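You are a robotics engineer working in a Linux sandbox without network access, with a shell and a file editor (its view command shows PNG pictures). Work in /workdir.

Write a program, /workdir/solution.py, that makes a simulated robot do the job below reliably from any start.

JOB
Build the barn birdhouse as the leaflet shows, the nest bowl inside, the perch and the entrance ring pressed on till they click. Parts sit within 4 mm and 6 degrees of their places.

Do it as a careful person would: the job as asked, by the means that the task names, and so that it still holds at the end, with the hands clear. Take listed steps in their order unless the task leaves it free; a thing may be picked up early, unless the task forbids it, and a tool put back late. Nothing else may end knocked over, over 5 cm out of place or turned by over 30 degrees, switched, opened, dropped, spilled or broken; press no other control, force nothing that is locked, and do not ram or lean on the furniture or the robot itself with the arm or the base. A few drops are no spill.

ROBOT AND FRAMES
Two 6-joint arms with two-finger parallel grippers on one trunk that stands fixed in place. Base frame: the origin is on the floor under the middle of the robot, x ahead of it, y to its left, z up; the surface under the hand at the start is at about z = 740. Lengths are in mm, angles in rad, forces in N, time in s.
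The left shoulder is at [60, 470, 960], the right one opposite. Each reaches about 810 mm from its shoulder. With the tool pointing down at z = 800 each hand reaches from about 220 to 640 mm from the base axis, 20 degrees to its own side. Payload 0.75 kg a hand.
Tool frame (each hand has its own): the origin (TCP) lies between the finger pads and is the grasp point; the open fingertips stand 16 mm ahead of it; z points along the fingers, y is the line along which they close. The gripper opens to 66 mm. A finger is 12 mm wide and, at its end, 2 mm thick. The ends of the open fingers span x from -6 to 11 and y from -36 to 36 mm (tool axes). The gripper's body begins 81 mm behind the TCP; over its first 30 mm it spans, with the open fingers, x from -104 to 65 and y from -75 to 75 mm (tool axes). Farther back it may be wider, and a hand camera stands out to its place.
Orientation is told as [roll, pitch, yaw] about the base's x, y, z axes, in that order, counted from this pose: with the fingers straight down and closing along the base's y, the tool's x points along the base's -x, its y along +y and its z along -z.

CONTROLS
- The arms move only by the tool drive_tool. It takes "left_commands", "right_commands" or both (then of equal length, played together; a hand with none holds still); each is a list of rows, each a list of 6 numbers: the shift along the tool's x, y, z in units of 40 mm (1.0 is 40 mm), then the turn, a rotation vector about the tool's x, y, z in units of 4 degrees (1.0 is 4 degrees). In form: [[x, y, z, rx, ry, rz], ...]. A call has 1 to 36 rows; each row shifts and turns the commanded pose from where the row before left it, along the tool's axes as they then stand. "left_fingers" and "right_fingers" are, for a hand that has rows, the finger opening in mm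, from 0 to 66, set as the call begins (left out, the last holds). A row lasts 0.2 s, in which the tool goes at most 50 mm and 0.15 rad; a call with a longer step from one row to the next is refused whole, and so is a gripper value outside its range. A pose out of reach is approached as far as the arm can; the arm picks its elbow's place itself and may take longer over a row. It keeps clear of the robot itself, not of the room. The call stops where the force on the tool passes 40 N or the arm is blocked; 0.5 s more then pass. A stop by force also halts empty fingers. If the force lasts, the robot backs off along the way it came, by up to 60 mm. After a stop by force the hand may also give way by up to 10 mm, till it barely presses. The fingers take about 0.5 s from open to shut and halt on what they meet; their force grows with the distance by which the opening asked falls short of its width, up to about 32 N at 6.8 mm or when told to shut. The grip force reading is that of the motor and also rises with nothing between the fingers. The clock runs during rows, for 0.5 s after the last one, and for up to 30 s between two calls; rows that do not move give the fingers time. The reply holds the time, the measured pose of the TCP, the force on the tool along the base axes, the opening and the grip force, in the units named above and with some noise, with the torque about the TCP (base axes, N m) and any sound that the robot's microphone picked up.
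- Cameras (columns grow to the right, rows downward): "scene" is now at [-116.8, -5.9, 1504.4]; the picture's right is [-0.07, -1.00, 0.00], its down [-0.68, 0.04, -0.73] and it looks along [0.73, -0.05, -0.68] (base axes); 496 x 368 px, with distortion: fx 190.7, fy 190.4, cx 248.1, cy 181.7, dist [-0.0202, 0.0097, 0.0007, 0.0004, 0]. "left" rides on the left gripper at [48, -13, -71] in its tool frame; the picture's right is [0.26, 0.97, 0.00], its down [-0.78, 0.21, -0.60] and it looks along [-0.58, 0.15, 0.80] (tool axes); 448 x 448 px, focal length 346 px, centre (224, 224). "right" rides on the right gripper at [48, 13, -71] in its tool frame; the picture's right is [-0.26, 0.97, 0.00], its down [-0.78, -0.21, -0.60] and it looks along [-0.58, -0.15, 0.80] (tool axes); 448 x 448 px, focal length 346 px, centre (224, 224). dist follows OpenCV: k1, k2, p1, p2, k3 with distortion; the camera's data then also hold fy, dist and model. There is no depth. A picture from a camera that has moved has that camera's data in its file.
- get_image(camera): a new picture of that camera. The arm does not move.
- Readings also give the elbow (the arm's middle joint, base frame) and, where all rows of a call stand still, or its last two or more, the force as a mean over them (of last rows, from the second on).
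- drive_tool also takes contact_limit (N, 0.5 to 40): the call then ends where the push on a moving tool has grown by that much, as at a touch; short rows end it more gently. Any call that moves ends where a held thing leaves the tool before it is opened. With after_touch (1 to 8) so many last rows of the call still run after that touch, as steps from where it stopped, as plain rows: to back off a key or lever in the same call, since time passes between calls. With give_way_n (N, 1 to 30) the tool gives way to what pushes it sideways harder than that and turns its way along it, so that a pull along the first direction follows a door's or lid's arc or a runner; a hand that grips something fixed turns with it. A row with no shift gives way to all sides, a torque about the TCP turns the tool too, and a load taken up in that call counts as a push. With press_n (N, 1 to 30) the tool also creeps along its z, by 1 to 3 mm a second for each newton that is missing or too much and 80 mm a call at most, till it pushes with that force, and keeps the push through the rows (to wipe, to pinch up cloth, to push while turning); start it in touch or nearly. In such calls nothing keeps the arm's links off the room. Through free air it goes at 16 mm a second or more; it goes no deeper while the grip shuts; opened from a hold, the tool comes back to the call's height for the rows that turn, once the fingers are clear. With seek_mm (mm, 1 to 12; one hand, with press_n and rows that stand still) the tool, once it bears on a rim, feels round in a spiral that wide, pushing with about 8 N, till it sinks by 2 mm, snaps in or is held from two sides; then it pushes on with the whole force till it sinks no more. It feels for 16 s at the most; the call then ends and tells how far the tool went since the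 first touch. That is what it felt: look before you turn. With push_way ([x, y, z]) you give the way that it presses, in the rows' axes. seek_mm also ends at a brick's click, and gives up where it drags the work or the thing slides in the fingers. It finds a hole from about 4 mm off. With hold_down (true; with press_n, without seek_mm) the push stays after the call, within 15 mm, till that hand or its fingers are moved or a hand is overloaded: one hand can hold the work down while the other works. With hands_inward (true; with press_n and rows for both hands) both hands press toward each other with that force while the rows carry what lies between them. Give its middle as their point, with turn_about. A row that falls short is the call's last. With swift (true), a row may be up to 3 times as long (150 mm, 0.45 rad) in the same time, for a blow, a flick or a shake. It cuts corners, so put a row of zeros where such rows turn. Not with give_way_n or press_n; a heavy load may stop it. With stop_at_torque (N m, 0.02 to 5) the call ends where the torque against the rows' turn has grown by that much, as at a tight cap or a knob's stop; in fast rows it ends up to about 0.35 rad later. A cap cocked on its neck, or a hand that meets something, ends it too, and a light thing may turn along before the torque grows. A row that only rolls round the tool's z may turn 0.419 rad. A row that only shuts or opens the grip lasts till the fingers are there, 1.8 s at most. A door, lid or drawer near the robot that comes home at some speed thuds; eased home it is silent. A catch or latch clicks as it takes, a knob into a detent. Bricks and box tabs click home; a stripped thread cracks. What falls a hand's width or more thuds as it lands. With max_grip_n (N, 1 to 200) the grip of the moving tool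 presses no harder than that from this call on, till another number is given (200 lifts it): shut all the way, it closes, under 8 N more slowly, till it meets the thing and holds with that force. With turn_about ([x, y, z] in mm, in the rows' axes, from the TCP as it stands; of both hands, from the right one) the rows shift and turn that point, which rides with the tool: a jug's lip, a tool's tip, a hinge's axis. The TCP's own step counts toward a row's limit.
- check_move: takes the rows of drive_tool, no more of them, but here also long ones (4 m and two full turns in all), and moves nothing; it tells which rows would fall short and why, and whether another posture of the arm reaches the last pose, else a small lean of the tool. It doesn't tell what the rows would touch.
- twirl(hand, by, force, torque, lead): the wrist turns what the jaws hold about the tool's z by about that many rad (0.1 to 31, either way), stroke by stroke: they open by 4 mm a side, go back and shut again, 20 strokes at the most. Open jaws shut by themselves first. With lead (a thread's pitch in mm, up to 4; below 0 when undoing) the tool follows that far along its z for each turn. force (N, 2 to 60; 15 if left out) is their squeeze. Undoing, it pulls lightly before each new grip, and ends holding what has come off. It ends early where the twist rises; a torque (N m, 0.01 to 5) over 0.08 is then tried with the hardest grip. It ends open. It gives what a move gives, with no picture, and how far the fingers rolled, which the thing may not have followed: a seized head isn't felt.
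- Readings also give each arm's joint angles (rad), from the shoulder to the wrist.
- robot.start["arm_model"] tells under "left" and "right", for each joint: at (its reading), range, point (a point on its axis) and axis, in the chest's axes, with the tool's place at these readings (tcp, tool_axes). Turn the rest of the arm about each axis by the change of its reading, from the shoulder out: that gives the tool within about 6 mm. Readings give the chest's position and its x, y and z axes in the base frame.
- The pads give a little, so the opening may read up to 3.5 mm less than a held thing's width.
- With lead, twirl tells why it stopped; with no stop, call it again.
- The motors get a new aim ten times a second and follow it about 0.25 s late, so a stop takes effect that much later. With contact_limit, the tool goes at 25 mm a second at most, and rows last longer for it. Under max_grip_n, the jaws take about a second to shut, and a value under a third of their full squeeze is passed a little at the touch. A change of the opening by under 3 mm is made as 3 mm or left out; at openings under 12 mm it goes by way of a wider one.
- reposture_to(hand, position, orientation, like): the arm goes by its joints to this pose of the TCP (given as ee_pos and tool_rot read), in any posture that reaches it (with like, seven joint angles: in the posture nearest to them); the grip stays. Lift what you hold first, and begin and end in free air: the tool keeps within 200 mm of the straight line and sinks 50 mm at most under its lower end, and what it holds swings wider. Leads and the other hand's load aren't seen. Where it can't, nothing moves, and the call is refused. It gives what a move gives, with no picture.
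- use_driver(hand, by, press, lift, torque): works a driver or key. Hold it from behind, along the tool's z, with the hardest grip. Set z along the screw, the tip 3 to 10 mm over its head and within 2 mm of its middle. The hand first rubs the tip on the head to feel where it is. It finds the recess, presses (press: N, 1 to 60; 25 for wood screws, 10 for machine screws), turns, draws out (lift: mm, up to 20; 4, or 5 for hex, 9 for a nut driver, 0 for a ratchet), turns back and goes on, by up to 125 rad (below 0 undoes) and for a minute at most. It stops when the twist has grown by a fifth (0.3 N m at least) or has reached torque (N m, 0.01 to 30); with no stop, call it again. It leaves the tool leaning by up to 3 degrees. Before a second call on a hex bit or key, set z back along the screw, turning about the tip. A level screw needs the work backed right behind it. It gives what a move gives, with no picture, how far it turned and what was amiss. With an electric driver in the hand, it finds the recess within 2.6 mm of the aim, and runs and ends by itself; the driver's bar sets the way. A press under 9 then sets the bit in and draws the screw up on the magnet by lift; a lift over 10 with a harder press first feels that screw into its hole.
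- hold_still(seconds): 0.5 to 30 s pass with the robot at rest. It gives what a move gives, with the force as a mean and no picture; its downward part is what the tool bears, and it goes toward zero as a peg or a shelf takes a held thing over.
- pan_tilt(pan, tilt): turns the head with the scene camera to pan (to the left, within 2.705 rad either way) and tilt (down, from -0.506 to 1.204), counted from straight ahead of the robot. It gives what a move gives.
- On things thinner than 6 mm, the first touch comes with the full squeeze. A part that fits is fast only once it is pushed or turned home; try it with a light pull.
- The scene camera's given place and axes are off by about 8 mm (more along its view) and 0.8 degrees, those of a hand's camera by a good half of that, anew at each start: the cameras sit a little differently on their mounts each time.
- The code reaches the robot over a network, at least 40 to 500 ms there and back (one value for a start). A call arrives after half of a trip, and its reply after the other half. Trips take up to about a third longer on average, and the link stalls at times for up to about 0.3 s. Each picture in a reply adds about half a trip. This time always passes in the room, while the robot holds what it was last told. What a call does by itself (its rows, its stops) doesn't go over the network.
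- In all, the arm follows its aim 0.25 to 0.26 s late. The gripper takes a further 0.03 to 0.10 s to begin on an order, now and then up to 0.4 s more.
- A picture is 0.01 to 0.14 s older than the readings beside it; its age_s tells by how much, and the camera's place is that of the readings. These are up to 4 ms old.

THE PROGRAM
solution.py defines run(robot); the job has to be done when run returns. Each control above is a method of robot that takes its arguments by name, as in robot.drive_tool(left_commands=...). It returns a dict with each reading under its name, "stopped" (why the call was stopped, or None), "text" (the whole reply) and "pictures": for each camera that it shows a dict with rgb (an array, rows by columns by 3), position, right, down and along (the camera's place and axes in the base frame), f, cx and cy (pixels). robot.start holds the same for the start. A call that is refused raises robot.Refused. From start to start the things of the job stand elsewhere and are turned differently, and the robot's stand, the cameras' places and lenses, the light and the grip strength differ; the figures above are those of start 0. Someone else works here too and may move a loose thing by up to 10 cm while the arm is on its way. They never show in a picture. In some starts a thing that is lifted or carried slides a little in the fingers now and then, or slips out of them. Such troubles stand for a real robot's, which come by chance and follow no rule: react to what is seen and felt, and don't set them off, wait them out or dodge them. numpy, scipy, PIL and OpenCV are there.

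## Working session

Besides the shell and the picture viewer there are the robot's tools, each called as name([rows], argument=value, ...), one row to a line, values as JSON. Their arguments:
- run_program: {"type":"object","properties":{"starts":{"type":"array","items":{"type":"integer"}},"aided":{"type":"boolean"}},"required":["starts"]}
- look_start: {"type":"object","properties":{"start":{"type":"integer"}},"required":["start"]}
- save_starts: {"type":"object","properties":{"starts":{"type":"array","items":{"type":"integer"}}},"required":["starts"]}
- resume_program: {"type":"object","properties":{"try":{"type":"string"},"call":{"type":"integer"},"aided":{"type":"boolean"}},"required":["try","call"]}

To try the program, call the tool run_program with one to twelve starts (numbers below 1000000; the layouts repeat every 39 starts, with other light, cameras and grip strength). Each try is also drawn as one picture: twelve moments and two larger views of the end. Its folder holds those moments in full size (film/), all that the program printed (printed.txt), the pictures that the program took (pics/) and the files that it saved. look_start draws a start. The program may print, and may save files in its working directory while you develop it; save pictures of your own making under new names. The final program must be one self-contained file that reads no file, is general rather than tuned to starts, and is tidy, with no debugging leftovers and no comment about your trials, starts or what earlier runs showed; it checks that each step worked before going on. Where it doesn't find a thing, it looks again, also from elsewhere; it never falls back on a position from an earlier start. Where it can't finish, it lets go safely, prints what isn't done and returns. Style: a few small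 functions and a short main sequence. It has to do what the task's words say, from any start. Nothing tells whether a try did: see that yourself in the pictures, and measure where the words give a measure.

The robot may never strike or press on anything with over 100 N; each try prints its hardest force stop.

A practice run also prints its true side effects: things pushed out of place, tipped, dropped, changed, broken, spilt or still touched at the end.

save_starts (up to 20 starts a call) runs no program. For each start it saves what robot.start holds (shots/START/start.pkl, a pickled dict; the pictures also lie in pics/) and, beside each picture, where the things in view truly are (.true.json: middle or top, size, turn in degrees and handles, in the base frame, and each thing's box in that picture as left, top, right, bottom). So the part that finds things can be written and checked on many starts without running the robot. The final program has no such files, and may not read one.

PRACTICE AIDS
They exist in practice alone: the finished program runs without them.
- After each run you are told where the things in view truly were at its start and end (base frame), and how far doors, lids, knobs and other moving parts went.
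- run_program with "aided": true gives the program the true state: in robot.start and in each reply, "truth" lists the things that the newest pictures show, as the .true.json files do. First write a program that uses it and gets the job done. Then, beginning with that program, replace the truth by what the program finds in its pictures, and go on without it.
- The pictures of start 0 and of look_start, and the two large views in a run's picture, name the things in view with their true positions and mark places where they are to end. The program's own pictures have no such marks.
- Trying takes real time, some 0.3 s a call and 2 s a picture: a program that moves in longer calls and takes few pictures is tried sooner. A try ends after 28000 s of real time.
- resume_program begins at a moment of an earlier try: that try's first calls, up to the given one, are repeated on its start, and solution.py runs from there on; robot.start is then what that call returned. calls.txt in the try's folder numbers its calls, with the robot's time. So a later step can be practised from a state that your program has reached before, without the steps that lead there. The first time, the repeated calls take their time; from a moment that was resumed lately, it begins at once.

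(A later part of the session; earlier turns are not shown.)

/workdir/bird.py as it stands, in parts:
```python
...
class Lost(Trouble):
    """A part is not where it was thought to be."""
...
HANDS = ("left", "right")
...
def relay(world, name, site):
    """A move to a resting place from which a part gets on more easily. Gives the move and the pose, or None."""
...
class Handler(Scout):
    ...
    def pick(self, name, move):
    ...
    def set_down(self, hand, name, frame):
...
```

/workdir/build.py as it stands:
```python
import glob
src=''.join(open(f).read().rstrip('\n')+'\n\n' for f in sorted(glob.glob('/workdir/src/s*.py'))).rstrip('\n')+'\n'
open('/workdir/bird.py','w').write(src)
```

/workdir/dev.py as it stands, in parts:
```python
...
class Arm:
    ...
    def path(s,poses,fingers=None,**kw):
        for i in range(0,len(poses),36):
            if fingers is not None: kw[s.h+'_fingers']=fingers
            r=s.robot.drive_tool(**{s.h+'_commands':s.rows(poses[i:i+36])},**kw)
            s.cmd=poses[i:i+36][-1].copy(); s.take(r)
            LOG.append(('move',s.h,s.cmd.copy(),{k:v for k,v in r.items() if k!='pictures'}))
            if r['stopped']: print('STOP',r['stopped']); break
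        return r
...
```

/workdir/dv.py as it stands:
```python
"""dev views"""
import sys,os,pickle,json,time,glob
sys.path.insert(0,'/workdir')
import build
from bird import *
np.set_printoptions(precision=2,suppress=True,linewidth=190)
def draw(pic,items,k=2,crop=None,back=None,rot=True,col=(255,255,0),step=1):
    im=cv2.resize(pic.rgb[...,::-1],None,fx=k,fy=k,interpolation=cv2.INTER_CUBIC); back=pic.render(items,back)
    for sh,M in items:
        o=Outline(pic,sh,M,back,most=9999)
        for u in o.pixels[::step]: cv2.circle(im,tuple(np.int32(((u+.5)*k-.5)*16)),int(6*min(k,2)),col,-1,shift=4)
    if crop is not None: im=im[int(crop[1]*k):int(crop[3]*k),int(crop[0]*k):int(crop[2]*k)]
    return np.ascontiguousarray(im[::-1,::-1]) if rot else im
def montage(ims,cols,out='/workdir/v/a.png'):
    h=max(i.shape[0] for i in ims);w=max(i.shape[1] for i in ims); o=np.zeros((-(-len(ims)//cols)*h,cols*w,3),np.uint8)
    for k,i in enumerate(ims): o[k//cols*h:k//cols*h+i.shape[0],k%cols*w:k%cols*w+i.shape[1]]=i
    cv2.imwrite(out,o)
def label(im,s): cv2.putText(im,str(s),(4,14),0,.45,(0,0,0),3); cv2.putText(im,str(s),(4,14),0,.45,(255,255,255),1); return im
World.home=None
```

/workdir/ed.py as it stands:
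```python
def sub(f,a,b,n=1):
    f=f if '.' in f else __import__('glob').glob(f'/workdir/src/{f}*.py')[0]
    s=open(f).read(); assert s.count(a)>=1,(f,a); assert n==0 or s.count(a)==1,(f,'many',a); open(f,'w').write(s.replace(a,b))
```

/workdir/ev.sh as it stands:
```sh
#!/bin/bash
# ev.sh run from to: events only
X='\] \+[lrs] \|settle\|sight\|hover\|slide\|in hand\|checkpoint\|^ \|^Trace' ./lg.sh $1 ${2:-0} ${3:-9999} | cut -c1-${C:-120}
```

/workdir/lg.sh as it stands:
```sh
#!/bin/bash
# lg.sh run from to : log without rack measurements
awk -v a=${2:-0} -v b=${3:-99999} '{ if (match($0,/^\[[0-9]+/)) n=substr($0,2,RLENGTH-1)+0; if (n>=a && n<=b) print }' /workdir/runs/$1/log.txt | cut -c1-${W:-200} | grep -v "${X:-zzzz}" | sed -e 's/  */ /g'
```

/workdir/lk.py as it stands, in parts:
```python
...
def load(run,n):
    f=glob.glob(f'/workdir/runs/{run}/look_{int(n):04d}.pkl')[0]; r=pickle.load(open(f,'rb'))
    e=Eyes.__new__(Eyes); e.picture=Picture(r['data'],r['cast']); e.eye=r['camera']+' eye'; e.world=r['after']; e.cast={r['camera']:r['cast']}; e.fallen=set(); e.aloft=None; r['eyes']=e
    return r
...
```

run_program(starts=[375,376,377,378,379,380,381,382,383,384,385,366])

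```text
start 375: the program ran to its end; ended at 1334 s after 668 calls; force stops 0; side effects: none; picture: runs/051_start375/film.png
truly, at the start (base frame, mm): birdhouse floor middle [420.0, 30.0, 759.0], turned -90.0 degrees; nest bowl middle [370.0, -94.0, 763.0], turned 87.0 degrees; front gable middle [575.0, 210.0, 820.0], turned -90.0 degrees; flower gable middle [580.0, 355.0, 820.0], turned -90.0 degrees; window wall middle [480.0, 352.0, 804.0], turned -90.0 degrees; roof panel middle [580.0, -225.0, 783.0], turned -160.0 degrees; window wall middle [480.0, 208.0, 804.0], turned -90.0 degrees; roof panel middle [510.0, -225.0, 783.0], turned -160.0 degrees; ridge beam middle [418.0, 214.0, 765.0], turned 165.0 degrees; wooden cupola middle [435.0, 380.0, 763.0], turned -153.0 degrees; cupola roof middle [340.0, 237.0, 758.0], turned 30.0 degrees; rooster vane middle [425.0, -171.0, 772.0], turned -90.0 degrees; entrance ring middle [288.0, -255.0, 752.0], turned -67.0 degrees; wooden perch middle [378.0, -273.0, 752.0], turned -180.0 degrees; birdhouse project board middle [450.0, 30.0, 749.0], turned -90.0 degrees
truly, at the end (base frame, mm): birdhouse floor middle [352.0, -1.0, 759.0], turned 0.0 degrees; front gable middle [352.0, -50.0, 833.0], turned 0.0 degrees; flower gable middle [353.0, 63.0, 833.0], turned 0.0 degrees; roof panel middle [309.0, 9.0, 890.0], turned 180.0 degrees; window wall middle [298.0, 9.0, 817.0], turned -90.0 degrees; roof panel middle [396.0, 8.0, 890.0], turned 0.0 degrees; ridge beam middle [353.0, 9.0, 910.0], turned 180.0 degrees; wooden cupola middle [353.0, 10.0, 936.0], turned -90.0 degrees; cupola roof middle [353.0, 10.0, 958.0], turned 180.0 degrees; rooster vane middle [355.0, 10.0,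 984.0], turned 0.0 degrees
ALL DONE []

start 376: the program ran to its end; ended at 1989 s after 976 calls; force stops 1, the hardest at 40 N; side effects: none; picture: runs/051_start376/film.png
truly, at the start (base frame, mm): birdhouse floor middle [471.0, -34.0, 759.0], turned -90.0 degrees; nest bowl middle [390.0, -180.0, 763.0], turned -90.0 degrees; front gable middle [625.0, 160.0, 820.0], turned -90.0 degrees; flower gable middle [630.0, 305.0, 820.0], turned -90.0 degrees; window wall middle [530.0, 302.0, 804.0], turned -90.0 degrees; roof panel middle [630.0, -275.0, 783.0], turned -166.0 degrees; window wall middle [530.0, 158.0, 804.0], turned -90.0 degrees; roof panel middle [560.0, -275.0, 783.0], turned -166.0 degrees; ridge beam middle [583.0, 167.0, 765.0], turned 9.0 degrees; wooden cupola middle [383.0, 318.0, 763.0], turned 8.0 degrees; cupola roof middle [347.0, 199.0, 758.0], turned -72.0 degrees; rooster vane middle [475.0, -222.0, 772.0], turned -90.0 degrees; entrance ring middle [420.0, -268.0, 752.0], turned -7.0 degrees; wooden perch middle [568.0, -388.0, 752.0], turned 103.0 degrees; birdhouse project board middle [500.0, -20.0, 749.0], turned -90.0 degrees
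truly, at the end (base frame, mm): birdhouse floor middle [400.0, -8.0, 759.0], turned -1.0 degrees; front gable middle [399.0, -57.0, 833.0], turned -1.0 degrees; flower gable middle [402.0, 56.0, 833.0], turned -1.0 degrees; roof panel middle [358.0, 2.0, 890.0], turned 179.0 degrees; window wall middle [347.0, 3.0, 817.0], turned -92.0 degrees; roof panel middle [444.0, 0.0, 890.0], turned -1.0 degrees; ridge beam middle [401.0, 3.0, 910.0], turned -1.0 degrees; wooden cupola middle [401.0, 3.0, 936.0], turned 89.0 degrees; cupola roof middle [401.0, 3.0, 958.0], turned -1.0 degrees; rooster vane middle [403.0, 3.0, 984.0], turned -1.0 degrees
flower gable: the flower gable sticks
flower gable: the flower gable sticks
perch: the right arm was stopped
perch: the perch is not where it was
perch: the perch is not where it was
ALL DONE []

start 377: the program ran to its end; ended at 1386 s after 659 calls; force stops 0; side effects: none; picture: runs/051_start377/film.png
truly, at the start (base frame, mm): birdhouse floor middle [420.0, 30.0, 759.0], turned -90.0 degrees; nest bowl middle [340.0, -130.0, 763.0], turned -90.0 degrees; front gable middle [575.0, 210.0, 820.0], turned -90.0 degrees; flower gable middle [580.0, 355.0, 820.0], turned -90.0 degrees; window wall middle [480.0, 352.0, 804.0], turned -90.0 degrees; roof panel middle [580.0, -225.0, 783.0], turned -159.0 degrees; window wall middle [480.0, 208.0, 804.0], turned -90.0 degrees; roof panel middle [510.0, -225.0, 783.0], turned -159.0 degrees; ridge beam middle [401.0, 217.0, 765.0], turned 169.0 degrees; wooden cupola middle [387.0, 400.0, 763.0], turned -150.0 degrees; cupola roof middle [432.0, 333.0, 758.0], turned -101.0 degrees; rooster vane middle [425.0, -172.0, 772.0], turned -90.0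 degrees; entrance ring middle [284.0, -249.0, 752.0], turned 86.0 degrees; wooden perch middle [377.0, -310.0, 752.0], turned -46.0 degrees; birdhouse project board middle [450.0, 30.0, 749.0], turned -90.0 degrees
truly, at the end (base frame, mm): birdhouse floor middle [354.0, 1.0, 759.0], turned -1.0 degrees; front gable middle [354.0, -48.0, 833.0], turned 0.0 degrees; flower gable middle [355.0, 65.0, 833.0], turned 0.0 degrees; roof panel middle [311.0, 11.0, 890.0], turned 179.0 degrees; window wall middle [300.0, 11.0, 817.0], turned -90.0 degrees; roof panel middle [397.0, 11.0, 890.0], turned -1.0 degrees; ridge beam middle [354.0, 10.0, 910.0], turned 180.0 degrees; wooden cupola middle [354.0, 10.0, 936.0], turned -88.0 degrees; cupola roof middle [354.0, 10.0, 958.0], turned -178.0 degrees; rooster vane middle [356.0, 10.0, 984.0], turned 3.0 degrees
ALL DONE []

start 378: the program ran to its end; ended at 1510 s after 691 calls; force stops 0; side effects: none; picture: runs/051_start378/film.png
truly, at the start (base frame, mm): birdhouse floor middle [555.0, -19.0, 759.0], turned 11.0 degrees; nest bowl middle [405.0, -140.0, 763.0], turned 169.0 degrees; front gable middle [625.0, 160.0, 820.0], turned -90.0 degrees; flower gable middle [630.0, 305.0, 820.0], turned -90.0 degrees; window wall middle [530.0, 302.0, 804.0], turned -90.0 degrees; roof panel middle [630.0, -275.0, 783.0], turned -173.0 degrees; window wall middle [530.0, 158.0, 804.0], turned -90.0 degrees; roof panel middle [560.0, -275.0, 783.0], turned -173.0 degrees; ridge beam middle [428.0, 197.0, 765.0], turned 168.0 degrees; wooden cupola middle [438.0, 313.0, 763.0], turned 73.0 degrees; rooster vane middle [475.0, -222.0, 772.0], turned -90.0 degrees; entrance ring middle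 [325.0, -9.0, 751.0], turned 170.0 degrees; wooden perch middle [367.0, -321.0, 752.0], turned -10.0 degrees; birdhouse project board middle [500.0, -20.0, 749.0], turned -90.0 degrees
truly, at the end (base frame, mm): birdhouse floor middle [386.0, 3.0, 759.0], turned 2.0 degrees; front gable middle [388.0, -46.0, 833.0], turned 2.0 degrees; flower gable middle [384.0, 67.0, 833.0], turned 2.0 degrees; roof panel middle [343.0, 11.0, 890.0], turned -178.0 degrees; window wall middle [332.0, 10.0, 817.0], turned -88.0 degrees; roof panel middle [429.0, 14.0, 890.0], turned 2.0 degrees; ridge beam middle [386.0, 14.0, 910.0], turned -178.0 degrees; wooden cupola middle [386.0, 14.0, 936.0], turned -178.0 degrees; cupola roof middle [386.0, 14.0, 958.0], turned -178.0 degrees; rooster vane middle [387.0, 14.0, 984.0], turned 2.0 degrees
ALL DONE []

start 379: the program ran to its end; ended at 1403 s after 727 calls; force stops 0; side effects: none; picture: runs/051_start379/film.png
truly, at the start (base frame, mm): birdhouse floor middle [479.0, -102.0, 759.0], turned -17.0 degrees; nest bowl middle [336.0, -235.0, 763.0], turned -91.0 degrees; front gable middle [575.0, 102.0, 820.0], turned -91.0 degrees; flower gable middle [581.0, 247.0, 820.0], turned -91.0 degrees; window wall middle [481.0, 245.0, 804.0], turned -91.0 degrees; roof panel middle [575.0, -333.0, 783.0], turned -175.0 degrees; window wall middle [480.0, 101.0, 804.0], turned -91.0 degrees; roof panel middle [505.0, -332.0, 783.0], turned -175.0 degrees; ridge beam middle [426.0, 198.0, 765.0], turned -24.0 degrees; wooden cupola middle [363.0, 320.0, 763.0], turned 12.0 degrees; cupola roof middle [291.0, 44.0, 758.0], turned 128.0 degrees; rooster vane middle [420.0, -278.0, 772.0], turned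 -91.0 degrees; entrance ring middle [348.0, -349.0, 752.0], turned -60.0 degrees; wooden perch middle [336.0, -450.0, 752.0], turned -94.0 degrees; birdhouse project board middle [448.0, -77.0, 749.0], turned -91.0 degrees
truly, at the end (base frame, mm): birdhouse floor middle [354.0, -2.0, 759.0], turned 0.0 degrees; front gable middle [354.0, -50.0, 833.0], turned 0.0 degrees; flower gable middle [354.0, 63.0, 833.0], turned 0.0 degrees; roof panel middle [311.0, 8.0, 890.0], turned -180.0 degrees; window wall middle [300.0, 9.0, 817.0], turned -90.0 degrees; roof panel middle [397.0, 9.0, 890.0], turned 0.0 degrees; ridge beam middle [354.0, 9.0, 910.0], turned 0.0 degrees; wooden cupola middle [354.0, 9.0, 936.0], turned 91.0 degrees; cupola roof middle [354.0, 9.0, 958.0], turned -176.0 degrees; rooster vane middle [355.0, 9.0, 984.0], turned 4.0 degrees
floor: the floor is not where it was
ALL DONE []

start 380: the program ran to its end; ended at 1577 s after 691 calls; force stops 0; side effects: none; picture: runs/051_start380/film.png
truly, at the start (base frame, mm): birdhouse floor middle [401.0, -71.0, 759.0], turned -165.0 degrees; nest bowl middle [390.0, -280.0, 763.0], turned -90.0 degrees; front gable middle [625.0, 60.0, 820.0], turned -90.0 degrees; flower gable middle [630.0, 205.0, 820.0], turned -90.0 degrees; window wall middle [530.0, 202.0, 804.0], turned -90.0 degrees; roof panel middle [630.0, -375.0, 783.0], turned -38.0 degrees; window wall middle [530.0, 58.0, 804.0], turned -90.0 degrees; roof panel middle [560.0, -375.0, 783.0], turned -38.0 degrees; ridge beam middle [440.0, 130.0, 765.0], turned 0.0 degrees; wooden cupola middle [385.0, 278.0, 763.0], turned -153.0 degrees; cupola roof middle [581.0, 171.0, 758.0], turned 16.0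 degrees; rooster vane middle [475.0, -322.0, 772.0], turned -90.0 degrees; entrance ring middle [328.0, -371.0, 752.0], turned 119.0 degrees; wooden perch middle [431.0, -450.0, 752.0], turned -169.0 degrees; birdhouse project board middle [500.0, -120.0, 749.0], turned -90.0 degrees; birdhouse leaflet middle [818.0, -218.0, 873.0], turned -89.0 degrees
truly, at the end (base frame, mm): birdhouse floor middle [390.0, 6.0, 759.0], turned -2.0 degrees; front gable middle [389.0, -43.0, 833.0], turned -2.0 degrees; flower gable middle [393.0, 70.0, 833.0], turned -2.0 degrees; roof panel middle [348.0, 17.0, 890.0], turned 178.0 degrees; window wall middle [337.0, 17.0, 817.0], turned -92.0 degrees; roof panel middle [434.0, 14.0, 890.0], turned -2.0 degrees; ridge beam middle [391.0, 16.0, 910.0], turned -2.0 degrees; wooden cupola middle [391.0, 16.0, 936.0], turned -2.0 degrees; cupola roof middle [392.0, 17.0, 958.0], turned -1.0 degrees; rooster vane middle [393.0, 16.0, 984.0], turned 0.0 degrees
cupola: the cupola is not where it was
ALL DONE []

start 381: the program ran to its end; ended at 1428 s after 689 calls; force stops 0; side effects: none; picture: runs/051_start381/film.png
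truly, at the start (base frame, mm): birdhouse floor middle [500.0, -147.0, 759.0], turned -120.0 degrees; nest bowl middle [340.0, -280.0, 763.0], turned -90.0 degrees; front gable middle [575.0, 60.0, 820.0], turned -90.0 degrees; flower gable middle [580.0, 205.0, 820.0], turned -90.0 degrees; window wall middle [480.0, 202.0, 804.0], turned -90.0 degrees; roof panel middle [580.0, -375.0, 783.0], turned -175.0 degrees; window wall middle [480.0, 58.0, 804.0], turned -90.0 degrees; roof panel middle [510.0, -375.0, 783.0], turned -175.0 degrees; ridge beam middle [390.0, 130.0, 765.0], turned 0.0 degrees; cupola roof middle [300.0, 143.0, 758.0], turned 85.0 degrees; rooster vane middle [425.0, -321.0, 772.0], turned -90.0 degrees; entrance ring middle [281.0, -395.0, 752.0], turned 129.0 degrees; wooden perch middle [391.0, -511.0, 752.0], turned 96.0 degrees; birdhouse project board middle [450.0, -120.0, 749.0], turned -90.0 degrees
truly, at the end (base frame, mm): birdhouse floor middle [356.0, 6.0, 759.0], turned 0.0 degrees; front gable middle [356.0, -43.0, 833.0], turned 0.0 degrees; flower gable middle [356.0, 69.0, 833.0], turned 0.0 degrees; roof panel middle [313.0, 15.0, 890.0], turned -180.0 degrees; window wall middle [302.0, 15.0, 817.0], turned -90.0 degrees; roof panel middle [399.0, 15.0, 890.0], turned 0.0 degrees; ridge beam middle [356.0, 16.0, 910.0], turned 0.0 degrees; wooden cupola middle [356.0, 16.0, 936.0], turned -90.0 degrees; cupola roof middle [357.0, 16.0, 958.0], turned 180.0 degrees; rooster vane middle [358.0, 16.0, 984.0], turned 0.0 degrees
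bowl: the bowl is not where it was
ALL DONE []

start 382: the program ran to its end; ended at 1989 s after 859 calls; force stops 0; side effects: none; picture: runs/051_start382/film.png
truly, at the start (base frame, mm): birdhouse floor middle [523.0, -56.0, 759.0], turned 8.0 degrees; nest bowl middle [390.0, -180.0, 763.0], turned -90.0 degrees; front gable middle [625.0, 160.0, 820.0], turned -90.0 degrees; flower gable middle [630.0, 305.0, 820.0], turned -90.0 degrees; window wall middle [530.0, 302.0, 804.0], turned -90.0 degrees; roof panel middle [630.0, -275.0, 783.0], turned -175.0 degrees; window wall middle [530.0, 158.0, 804.0], turned -90.0 degrees; roof panel middle [560.0, -275.0, 783.0], turned -175.0 degrees; ridge beam middle [355.0, 197.0, 765.0], turned -138.0 degrees; wooden cupola middle [405.0, 307.0, 763.0], turned -89.0 degrees; cupola roof middle [366.0, 35.0, 758.0], turned 113.0 degrees; rooster vane middle [475.0, -222.0, 772.0], turned -90.0 degrees; entrance ring middle [324.0, -280.0, 751.0], turned 73.0 degrees; wooden perch middle [490.0, -401.0, 752.0], turned -155.0 degrees; birdhouse project board middle [500.0, -20.0, 749.0], turned -90.0 degrees
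truly, at the end (base frame, mm): birdhouse floor middle [387.0, 7.0, 759.0], turned 2.0 degrees; front gable middle [389.0, -42.0, 833.0], turned 2.0 degrees; flower gable middle [385.0, 71.0, 833.0], turned 2.0 degrees; roof panel middle [344.0, 15.0, 890.0], turned -178.0 degrees; window wall middle [333.0, 15.0, 817.0], turned -88.0 degrees; roof panel middle [430.0, 18.0, 890.0], turned 2.0 degrees; ridge beam middle [387.0, 18.0, 910.0], turned -178.0 degrees; wooden cupola middle [388.0, 18.0, 936.0], turned 2.0 degrees; cupola roof middle [388.0, 18.0, 958.0], turned -178.0 degrees; rooster vane middle [389.0, 18.0, 984.0], turned 2.0 degrees
front gable: the front gable does not go in
ALL DONE []

start 383: the program ran to its end; ended at 1560 s after 795 calls; force stops 0; side effects: none; picture: runs/051_start383/film.png
truly, at the start (base frame, mm): birdhouse floor middle [479.0, -115.0, 759.0], turned 12.0 degrees; nest bowl middle [460.0, -277.0, 763.0], turned 116.0 degrees; front gable middle [668.0, 56.0, 820.0], turned -89.0 degrees; flower gable middle [670.0, 201.0, 820.0], turned -89.0 degrees; window wall middle [570.0, 196.0, 804.0], turned -89.0 degrees; roof panel middle [679.0, -379.0, 783.0], turned -103.0 degrees; window wall middle [572.0, 52.0, 804.0], turned -89.0 degrees; roof panel middle [609.0, -380.0, 783.0], turned -103.0 degrees; ridge beam middle [480.0, 155.0, 765.0], turned -164.0 degrees; cupola roof middle [393.0, 279.0, 757.0], turned 125.0 degrees; rooster vane middle [523.0, -328.0, 772.0], turned -89.0 degrees; entrance ring middle [474.0, -356.0, 752.0], turned 5.0 degrees; wooden perch middle [509.0, -528.0, 752.0], turned 5.0 degrees; birdhouse project board middle [545.0, -126.0, 749.0], turned -89.0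 degrees
truly, at the end (base frame, mm): birdhouse floor middle [447.0, 7.0, 759.0], turned 0.0 degrees; front gable middle [446.0, -42.0, 833.0], turned 0.0 degrees; flower gable middle [447.0, 71.0, 833.0], turned 0.0 degrees; roof panel middle [403.0, 17.0, 890.0], turned 180.0 degrees; window wall middle [392.0, 17.0, 817.0], turned -90.0 degrees; roof panel middle [490.0, 16.0, 890.0], turned 0.0 degrees; ridge beam middle [446.0, 18.0, 910.0], turned 180.0 degrees; wooden cupola middle [446.0, 17.0, 936.0], turned 0.0 degrees; cupola roof middle [446.0, 17.0, 958.0], turned -180.0 degrees; rooster vane middle [447.0, 17.0, 984.0], turned 0.0 degrees
ALL DONE []

start 384: the program ran to its end; ended at 1455 s after 633 calls; force stops 0; side effects: none; picture: runs/051_start384/film.png
truly, at the start (base frame, mm): birdhouse floor middle [391.0, 44.0, 759.0], turned 175.0 degrees; nest bowl middle [354.0, -109.0, 763.0], turned -12.0 degrees; front gable middle [575.0, 210.0, 820.0], turned -90.0 degrees; flower gable middle [580.0, 355.0, 820.0], turned -90.0 degrees; window wall middle [480.0, 352.0, 804.0], turned -90.0 degrees; roof panel middle [580.0, -225.0, 783.0], turned -121.0 degrees; window wall middle [480.0, 208.0, 804.0], turned -90.0 degrees; roof panel middle [510.0, -225.0, 783.0], turned -121.0 degrees; ridge beam middle [430.0, 237.0, 765.0], turned 13.0 degrees; wooden cupola middle [430.0, 349.0, 763.0], turned 127.0 degrees; cupola roof middle [286.0, 433.0, 758.0], turned 65.0 degrees; rooster vane middle [425.0, -172.0, 772.0], turned -90.0 degrees; entrance ring middle [379.0, -214.0, 752.0], turned -18.0 degrees; wooden perch middle [367.0, -326.0, 752.0], turned 71.0 degrees; birdhouse project board middle [450.0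, 30.0, 749.0], turned -90.0 degrees
truly, at the end (base frame, mm): birdhouse floor middle [354.0, 4.0, 759.0], turned 1.0 degrees; front gable middle [355.0, -45.0, 833.0], turned 1.0 degrees; flower gable middle [352.0, 68.0, 833.0], turned 1.0 degrees; roof panel middle [310.0, 13.0, 890.0], turned -179.0 degrees; window wall middle [300.0, 13.0, 817.0], turned -89.0 degrees; roof panel middle [397.0, 15.0, 890.0], turned 1.0 degrees; ridge beam middle [354.0, 14.0, 910.0], turned -179.0 degrees; wooden cupola middle [354.0, 15.0, 936.0], turned -89.0 degrees; cupola roof middle [354.0, 15.0, 958.0], turned -179.0 degrees; rooster vane middle [356.0, 15.0, 984.0], turned 1.0 degrees
ALL DONE []

start 385: the program ran to its end; ended at 1635 s after 752 calls; force stops 0; side effects: none; picture: runs/051_start385/film.png
truly, at the start (base frame, mm): birdhouse floor middle [420.0, -120.0, 759.0], turned -90.0 degrees; nest bowl middle [590.0, -188.0, 763.0], turned -74.0 degrees; front gable middle [575.0, 60.0, 820.0], turned -90.0 degrees; flower gable middle [580.0, 205.0, 820.0], turned -90.0 degrees; window wall middle [480.0, 202.0, 804.0], turned -90.0 degrees; roof panel middle [580.0, -375.0, 783.0], turned -160.0 degrees; window wall middle [480.0, 58.0, 804.0], turned -90.0 degrees; roof panel middle [510.0, -375.0, 783.0], turned -160.0 degrees; ridge beam middle [282.0, -40.0, 765.0], turned 167.0 degrees; wooden cupola middle [414.0, 275.0, 763.0], turned 67.0 degrees; cupola roof middle [289.0, 138.0, 758.0], turned 154.0 degrees; rooster vane middle [425.0, -322.0, 772.0], turned -90.0 degrees; entrance ring middle [467.0, -387.0, 752.0], turned -5.0 degrees; wooden perch middle [439.0, -475.0, 752.0], turned 121.0 degrees;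 birdhouse project board middle [450.0, -120.0, 749.0], turned -90.0 degrees
truly, at the end (base frame, mm): birdhouse floor middle [352.0, -3.0, 759.0], turned 0.0 degrees; front gable middle [353.0, -52.0, 833.0], turned 0.0 degrees; flower gable middle [353.0, 61.0, 833.0], turned 0.0 degrees; roof panel middle [310.0, 7.0, 890.0], turned 180.0 degrees; window wall middle [298.0, 6.0, 817.0], turned -90.0 degrees; roof panel middle [396.0, 6.0, 890.0], turned 0.0 degrees; ridge beam middle [353.0, 6.0, 910.0], turned 0.0 degrees; wooden cupola middle [353.0, 6.0, 936.0], turned -90.0 degrees; cupola roof middle [353.0, 6.0, 958.0], turned 180.0 degrees; rooster vane middle [354.0, 6.0, 984.0], turned 1.0 degrees
perch: the perch is not where it was
ALL DONE []

start 366: the program ran to its end; ended at 399 s after 141 calls; force stops 0; side effects: none; picture: runs/051_start366/film.png
truly, at the start (base frame, mm): birdhouse floor middle [521.0, -92.0, 759.0], turned -94.0 degrees; nest bowl middle [390.0, -230.0, 763.0], turned -90.0 degrees; front gable middle [625.0, 110.0, 820.0], turned -90.0 degrees; flower gable middle [630.0, 255.0, 820.0], turned -90.0 degrees; window wall middle [530.0, 252.0, 804.0], turned -90.0 degrees; roof panel middle [630.0, -325.0, 783.0], turned -174.0 degrees; window wall middle [530.0, 108.0, 804.0], turned -90.0 degrees; roof panel middle [560.0, -325.0, 783.0], turned -174.0 degrees; ridge beam middle [382.0, 73.0, 765.0], turned 124.0 degrees; wooden cupola middle [420.0, 346.0, 761.0], turned 55.0 degrees; cupola roof middle [377.0, 182.0, 758.0], turned -96.0 degrees; rooster vane middle [475.0, -272.0, 772.0], turned -90.0 degrees; entrance ring middle [379.0, -299.0, 752.0], turned -166.0 degrees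; wooden perch middle [588.0, -441.0, 752.0], turned -139.0 degrees; birdhouse project board middle [500.0, -70.0, 749.0], turned -90.0 degrees
truly, at the end (base frame, mm): birdhouse floor middle [524.0, -89.0, 759.0], turned -94.0 degrees; nest bowl middle [390.0, -230.0, 763.0], turned -90.0 degrees; front gable middle [626.0, 110.0, 820.0], turned -90.0 degrees; flower gable middle [630.0, 255.0, 820.0], turned -90.0 degrees; window wall middle [530.0, 252.0, 804.0], turned -90.0 degrees; roof panel middle [630.0, -325.0, 783.0], turned -177.0 degrees; window wall middle [530.0, 108.0, 804.0], turned -90.0 degrees; roof panel middle [560.0, -325.0, 783.0], turned -177.0 degrees; ridge beam middle [401.0, -360.0, 753.0], turned 28.0 degrees; wooden cupola middle [420.0, 346.0, 761.0], turned 55.0 degrees; cupola roof middle [377.0, 182.0, 758.0], turned -96.0 degrees; rooster vane middle [475.0, -272.0, 772.0], turned -90.0 degrees; entrance ring middle [379.0, -299.0, 752.0], turned -166.0 degrees; wooden perch middle [588.0, -440.0, 753.0], turned -138.0 degrees
floor: the beam is not where it was
floor: the right arm finds no free way
floor: the right arm finds no free way
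floor: the right arm finds no free way
floor: the right arm finds no free way
floor: the right arm finds no free way
floor: the right arm finds no free way
floor: the right arm finds no free way
FAILED Trouble('the right arm finds no free way')
```

```bash
cd /workdir; C=170 ./ev.sh 051_start366 0 9999 | grep -v "spot score .* 0$" | head -50; grep -A30 Traceback runs/051_start366/log.txt | grep "File\|Trouble" | head -20; tail -22 runs/051_start366/moves.txt | cut -c1-200
```

```text
[4 8s] spot score board 0.51
[4 8s] spot score floor 0.39
[17 67s] spot score bowl 0.76
[32 128s] spot score ring 0.8
[32 128s] spot score perch 0.84
[35 140s] spot score hat 0.83
[35 140s] spot score cupola 0.98
[37 144s] spot score beam 0.9
[37 144s] relay beam right 7.439036726890657 [ 422.59 -392.09 750.31]
[49 171s] gripped beam 13.0 [ 0.6 -0.72 -0.46 0.08 0.18 0.25]
[53 182s] TROUBLE the beam is not where it was
[56 192s] plan floor right 9.7 z [ 0. 0.62 -0.79]
[65 216s] entered [ 1.68 -2.49 -0.22 0.56 0.2 0. ]
[66 217s] gripped floor 27.3 [ 3.26 -0.79 0.51 0.39 0.21 0.71]
[67 218s] skid [ 0.8 0.98 1.26 -0.91 0.63 -1.59]
[69 221s] level route 1 [329. 479. 491. 109. 107. 139. 81. 3. 1. 1. 1. 1. 1. 1. 1. 1. 1. 9. 81. 80. 75. 81. 81. 77. 82. 82. 80. 67. 2. 1. 1. 1. 1. 1.] 1.61
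[69 221s] TROUBLE the right arm finds no free way
[69 221s] level route 1 [329. 366.] -0.010077207628653445
[74 239s] set down [-1.15 1.63 -0.18 0.15 0.23 0.1 ]
[77 243s] plan floor right 7.9 z [ 0. 0.5 -0.87]
[86 255s] entered [-0.66 -0.8 -1.87 -0.14 -0.16 -0.09]
[87 256s] gripped floor 27.3 [ 0.89 -0.36 -1.08 -0.04 0.24 -0.09]
[88 257s] skid [ 0.77 0.99 1.17 -0.62 0.71 -1.89]
[90 260s] level route 1 [331. 593. 361. 130. 138. 81. 9. 1. 1. 1. 1. 1. 1. 1. 1. 1. 1. 1. 2. 1. 1. 1. 1. 1. 1. 1. 1. 1. 1. 1. 1. 1.] 1.604394259389
[90 260s] TROUBLE the right arm finds no free way
[90 260s] level route 1 [331. 593. 361. 130. 138. 81. 9. 1. 1. 1. 1. 1. 1. 1. 1. 1. 1. 1. 2. 1. 1. 1. 1. 1. 1. 1. 1. 1. 1. 1. 1. 1.] 1.604394259389
[90 260s] TROUBLE the right arm finds no free way
[90 260s] level route 1 [331. 350.] -0.024834625126748028
[95 288s] set down [-1.58 0.71 0.01 0.47 0.28 -0.11]
[98 292s] plan floor right 4.5 z [ 0. 0.34 -0.94]
[106 302s] entered [-0.21 -0.48 0.19 0.02 0.28 -0.27]
[107 304s] gripped floor 27.0 [ 0.63 0.47 0.39 -0.04 0.28 0.32]
[108 305s] skid [ 0.73 1.04 1.01 -0.33 0.86 -2.15]
[110 307s] level route 1 [332. 521. 347. 204. 170. 91. 12. 1. 1. 1. 1. 1. 1. 1. 1. 1. 1. 1. 1. 1. 1. 1. 1. 1. 1. 1. 1. 1. 1. 1. 1. 1. 1.] 1.621219
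[110 307s] TROUBLE the right arm finds no free way
[110 307s] level route 1 [332. 521. 347. 204. 170. 91. 12. 1. 1. 1. 1. 1. 1. 1. 1. 1. 1. 1. 1. 1. 1. 1. 1. 1. 1. 1. 1. 1. 1. 1. 1. 1. 1.] 1.621219
[110 307s] TROUBLE the right arm finds no free way
[110 307s] level route 1 [332. 320.] -0.011093941771348736
[116 338s] set down [-1.25 -0.02 0.08 0.14 0.26 0.21]
[119 342s] plan floor right 4.4 z [ 0. 0.34 -0.94]
[126 350s] entered [ 0.17 -0.77 -0.9 0.1 -0.01 0.04]
[127 351s] gripped floor 27.0 [ 0.95 0.47 -0.5 -0.05 -0.13 0.15]
[128 352s] skid [ 0.72 1.05 0.99 -0.32 0.88 -2.19]
[130 355s] level route 1 [360. 545. 355. 212. 167. 81. 11. 1. 1. 1. 1. 1. 1. 1. 1. 1. 1. 1. 1. 1. 1. 1. 1. 1. 1. 1. 1. 1. 1. 1. 1. 1. 1.] 1.619829
[130 355s] TROUBLE the right arm finds no free way
[130 355s] level route 1 [360. 545. 355. 212. 167. 81. 11. 1. 1. 1. 1. 1. 1. 1. 1. 1. 1. 1. 1. 1. 1. 1. 1. 1. 1. 1. 1. 1. 1. 1. 1. 1. 1.] 1.619829
[130 355s] TROUBLE the right arm finds no free way
[130 355s] Traceback (most recent call last):
bird.Trouble: the right arm finds no free way

  File "/workdir/devrun.py", line 82, in whole
  File "/workdir/bird.py", line 2389, in mount
  File "/workdir/bird.py", line 2327, in advance
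  File "/workdir/bird.py", line 2295, in fit
  File "/workdir/bird.py", line 1876, in set_down
  File "/workdir/bird.py", line 1851, in lower
  File "/workdir/bird.py", line 999, in travel
  File "/workdir/bird.py", line 868, in level_route
  File "/workdir/bird.py", line 840, in route
  File "/workdir/bird.py", line 840, in route
  File "/workdir/bird.py", line 841, in route
    raise Trouble(f"the {room.hand} arm finds no free way")
bird.Trouble: the right arm finds no free way
114 334.7 drive_tool right 5 [ 524.  -124.8  784.9] F [ 3.  4. -5.] w 27.0 q [0.735, 1.04, 1.032, -0.376, 0.849, -2.102]
115 336.3 drive_tool right 5 [ 525.7 -123.5  788. ] F [ 2.  3. -5.] w 27.0 q [0.736, 1.04, 1.021, -0.377, 0.857, -2.101]
116 338.5 drive_tool right 8 [ 526.1 -123.3  779.6] F [-9. -6.  1.] w 27.0 q [0.736, 1.062, 1.007, -0.378, 0.858, -2.1]
117 339.9 drive_tool right 4 [ 526.3 -122.6  780.2] F [ 4.  4. -2.] w 32.9 q [0.736, 1.062, 1.006, -0.378, 0.858, -2.092]
118 342.0 drive_tool right 8 [ 509.4 -122.2  819.2] F [10.  8. -4.] w 32.9 q [0.759, 0.957, 1.065, -0.367, 0.914, -2.089]
120 343.6 drive_tool right 2 [ 509.8 -122.4  820.2] F [ 0.  2. -3.] w 36.9 q [0.753, 0.953, 1.066, -0.349, 0.91, -2.13]
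122 345.2 drive_tool right 4 [ 517.  -120.1  805.4] F [-7. -7.  3.] w 36.9 q [0.747, 0.997, 1.039, -0.357, 0.886, -2.126]
124 346.6 drive_tool right 3 [ 519.4 -121.1  794.5] F [-7. -6.  2.] w 36.9 q [0.743, 1.019, 1.035, -0.361, 0.867, -2.122]
125 348.2 drive_tool right 5 [ 519.6 -122.7  795.1] F [ 6.  6. -0.] w 36.9 q [0.74, 1.017, 1.036, -0.359, 0.871, -2.129]
126 349.9 drive_tool right 6 [ 525.2 -121.2  779.9] F [-6. -5.  3.] w 36.9 q [0.734, 1.061, 1.005, -0.357, 0.856, -2.13]
127 351.3 drive_tool right 4 [ 526.  -122.5  779.8] F [-0. -2.  0.] w 27.0 q [0.731, 1.063, 1.002, -0.356, 0.859, -2.132]
128 352.5 drive_tool right 2 [ 528.8 -122.   793.2] F [ 2.  2. -9.] w 27.0 q [0.728, 1.044, 0.989, -0.345, 0.884, -2.152]
129 355.1 drive_tool right 10 [ 530.  -122.8  838.9] F [  1.  -0. -10.] w 27.0 q [0.725, 0.975, 0.958, -0.319, 0.98, -2.195]
131 373.8 drive_tool right 4 [ 530.5 -122.5  872.5] F [ -0.  -0. -10.] w 27.0 q [0.725, 0.935, 0.915, -0.304, 1.061, -2.221]
132 379.6 drive_tool right 7 [ 527.2 -119.4  832.9] F [-0.  0. -2.] w 27.0 q [0.738, 0.976, 0.981, -0.344, 0.949, -2.158]
134 382.0 drive_tool right 8 [ 525.2 -123.   791.2] F [-1. -1. -1.] w 27.0 q [0.734, 1.039, 1.008, -0.361, 0.877, -2.131]
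135 383.6 drive_tool right 5 [ 525.5 -123.3  787.6] F [ 6.  5. -5.] w 27.0 q [0.731, 1.039, 1.022, -0.356, 0.852, -2.132]
136 385.7 drive_tool right 8 [ 525.7 -123.7  779.9] F [-9. -9.  2.] w 27.0 q [0.732, 1.058, 1.012, -0.364, 0.854, -2.12]
137 387.1 drive_tool right 4 [ 525.5 -122.5  780.5] F [-2. -2. -0.] w 32.9 q [0.734, 1.059, 1.009, -0.366, 0.855, -2.117]
138 389.3 drive_tool right 8 [ 510.2 -121.5  821.9] F [ 8.  7. -3.] w 32.9 q [0.758, 0.952, 1.065, -0.364, 0.912, -2.111]
140 397.6 drive_tool right 36 [ 261.8 -421.9 1063.9] F [4. 2. 3.] w 32.9 q [0.259, -0.453, 1.944, -0.026, 1.438, -0.016]
141 398.7 drive_tool right 3 [ 254.1 -426.4 1062.7] F [5. 3. 2.] w 32.9 q [0.236, -0.484, 1.964, -0.015, 1.447, 0.016]
```

View /workdir/runs/051_start366/film.png

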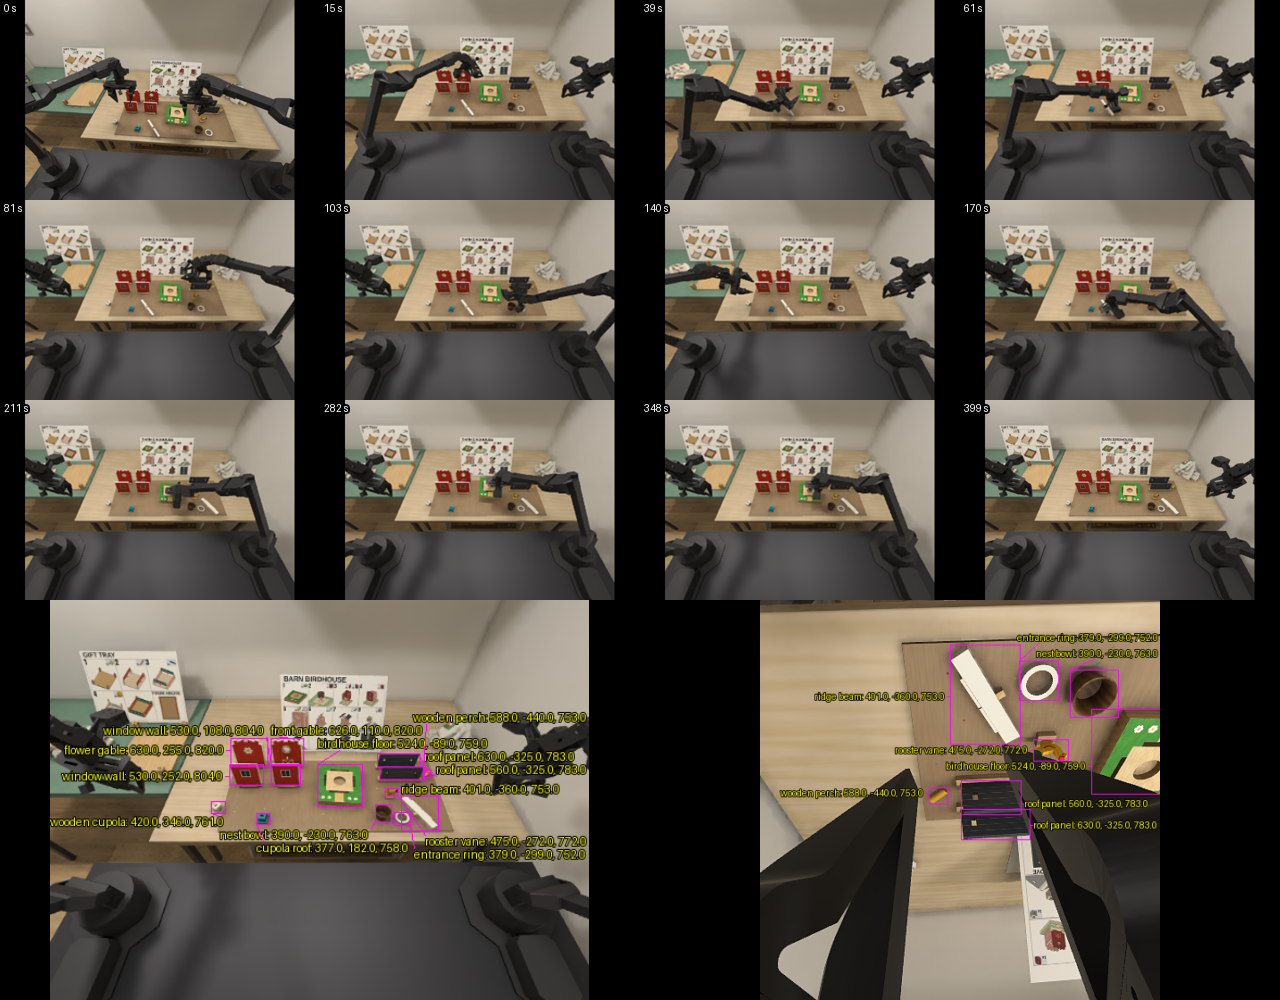

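```bash
cd /workdir && ./lg.sh 051_start366 48 58 | cut -c1-170; sed -n 1,200p runs/051_start366/moves.txt | awk '$1>=48 && $1<=58' | cut -c1-130; python - <<'E'
from lk import *
w=load('051_start366',56)['after'] if os.path.exists('runs/051_start366/look_0056.pkl') else None
print(w.parent, w.opening)
E
ls runs/051_start366 | grep look_005; python lk.py 051_start366 51 53 56
```

```text
[48 170s] settle 1 [ 0.32 0.67 0.42 0.08 -0.07 -0.25] -0.0
[49 171s] gripped beam 13.0 [ 0.6 -0.72 -0.46 0.08 0.18 0.25]
[51 174s] r beam: ok q0.41 f0.55 n241 s2.2 d2.8/5.7
[51 174s] in hand beam 13.0 [ 1.53 -0.5 0.43 5.43 -1.67 0.6 ]
[53 182s] r beam: NO q0.42 f0.49 n186 s2.6 d3.2/6.1 x1
[53 182s] TROUBLE the beam is not where it was
[56 192s] l beam: ok q0.58 f0.69 n358 s2.1 d0.6/3.8
[56 192s] plan floor right 9.7 z [ 0. 0.62 -0.79]
48 170.0 drive_tool right 5 [355.8  54.4 771.2] F [4. 7. 0.] w 36.9 q [1.087, 1.197, 0.731, -0.104, 1.034, -2.588]
49 171.4 drive_tool right 4 [356.   54.6 771.3] F [-0.  0.  2.] w 13.0 q [1.087, 1.196, 0.732, -0.105, 1.032, -2.588]
50 173.6 drive_tool right 8 [354.6  51.6 792.7] F [-0. -2. -4.] w 13.0 q [1.086, 1.169, 0.708, -0.1, 1.109, -2.595]
52 182.3 drive_tool right 36 [ 448.5 -374.2  806.1] F [1. 1. 2.] w 12.7 q [0.232, 0.75, 1.478, 0.022, 1.146, -0.3]
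54 190.9 drive_tool left 36 [ 335.9 -223.6  874.4] F [-3. 10.  3.] w 66.0 q [-1.292, 1.262, 0.665, 1.442, 0.384, 0.526]
55 191.6 drive_tool left 1 [ 335.3 -223.8  873.6] F [-2.  8.  4.] w 66.0 q [-1.293, 1.264, 0.663, 1.434, 0.385, 0.534]
57 199.8 drive_tool left 36 [ 264.7  423.9 1064.3] F [ 5. -2.  3.] w 66.0 q [-0.287, -0.458, 1.949, 0.069, 1.42, 0.01]
58 200.8 drive_tool left 2 [ 262.9  424.5 1064. ] F [ 6. -2.  2.] w 66.0 q [-0.275, -0.464, 1.953, 0.057, 1.422, 0.011]
{'left eye': 'left', 'right eye': 'right', 'scene eye': None, 'board': None, 'floor': 'board', 'far wall': 'board', 'near wall': 'board', 'flower gable': 'board', 'front gable': 'board', 'first panel': 'board', 'second panel': 'board', 'vane': 'board', 'bowl': 'board', 'ring': 'board', 'perch': 'board', 'hat': 'board', 'cupola': None, 'beam': 'right'} {'left': 66.0, 'right': 12.7}
look_0051.pkl
look_0053.pkl
look_0056.pkl
```

```bash
cd /workdir && python - <<'E'
from ed import sub
sub('sa','''        move, frame = relay(self.world, name, site) or (None, None)
        if move:
            log('relay', name, move.hand, move.ease, frame[:3, 3])
            self.pick(name, move)
            self.set_down(move.hand, name, frame)
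        return bool(move)
''','''        move = relay(self.world, name, site)
        if move:
            log('relay', name, move.hand, move.ease, move.stands[0][:3, 3])
            self.pick(name, move)
            self.put_aside(move)
        return bool(move)

    def put_aside(self, move):
        """Sets the held part down at its new stand; after a trouble, at its old one."""
        move.stands.reverse()
        self.set_down(move.hand, self.arms[move.hand].load, move.stands[-1])
''')
sub('sa','''        if name not in world.parent:
            raise Lost(name)
        elif world.parent[name] in HANDS:''','''        if any(arm.load for arm in self.arms.values()) and self.move.stands:
            self.put_aside(self.move)
        elif name not in world.parent:
            raise Lost(name)
        elif world.parent[name] in HANDS:''')
sub('sa','elif afresh and self.world.parent[name] in HANDS','elif afresh and self.world.parent.get(name) in HANDS')
sub('s8','''    """The easiest hand and grasp for carrying a part, from the ease at both ends."""

    def __init__(self, part, picking, placing):
        self.part, value = part, np.minimum(picking.max(1), placing.max(1))''','''    """The easiest hand and grasp for carrying a part, from the ease at both ends. A move aside has stands: new and old."""

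    def __init__(self, part, picking, placing):
        self.part, self.stands, value = part, [], np.minimum(picking.max(1), placing.max(1))''')
sub('s8','''            yield value, -rank, move, frame @ move.turn
''','''            move.stands = [frame @ move.turn, source]
            yield value, -rank, move
''')
sub('s8','''gets on more easily. Gives the move and the pose, or None."""''','''gets on more easily, or None."""''')
sub('s8','''    return max(options)[2:] if options else None


def skid''','''    return max(options)[2] if options else None


def skid''')
E
python build.py; grep -n "TROUBLE" runs/051_start376/log.txt runs/051_start385/log.txt runs/051_start38[012]/log.txt runs/051_start379/log.txt
```

```text
runs/051_start376/log.txt:486:[273 587s] TROUBLE the flower gable sticks
runs/051_start376/log.txt:543:[295 625s] TROUBLE the flower gable sticks
runs/051_start376/log.txt:857:[445 940s] TROUBLE the right arm was stopped
runs/051_start376/log.txt:974:[515 1065s] TROUBLE the perch is not where it was
runs/051_start376/log.txt:985:[530 1102s] TROUBLE the perch is not where it was
runs/051_start385/log.txt:703:[375 864s] TROUBLE the perch is not where it was
runs/051_start380/log.txt:1104:[571 1308s] TROUBLE the cupola is not where it was
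runs/051_start381/log.txt:141:[95 282s] TROUBLE the bowl is not where it was
runs/051_start382/log.txt:713:[431 992s] TROUBLE the front gable does not go in
runs/051_start379/log.txt:109:[64 197s] TROUBLE the floor is not where it was
```

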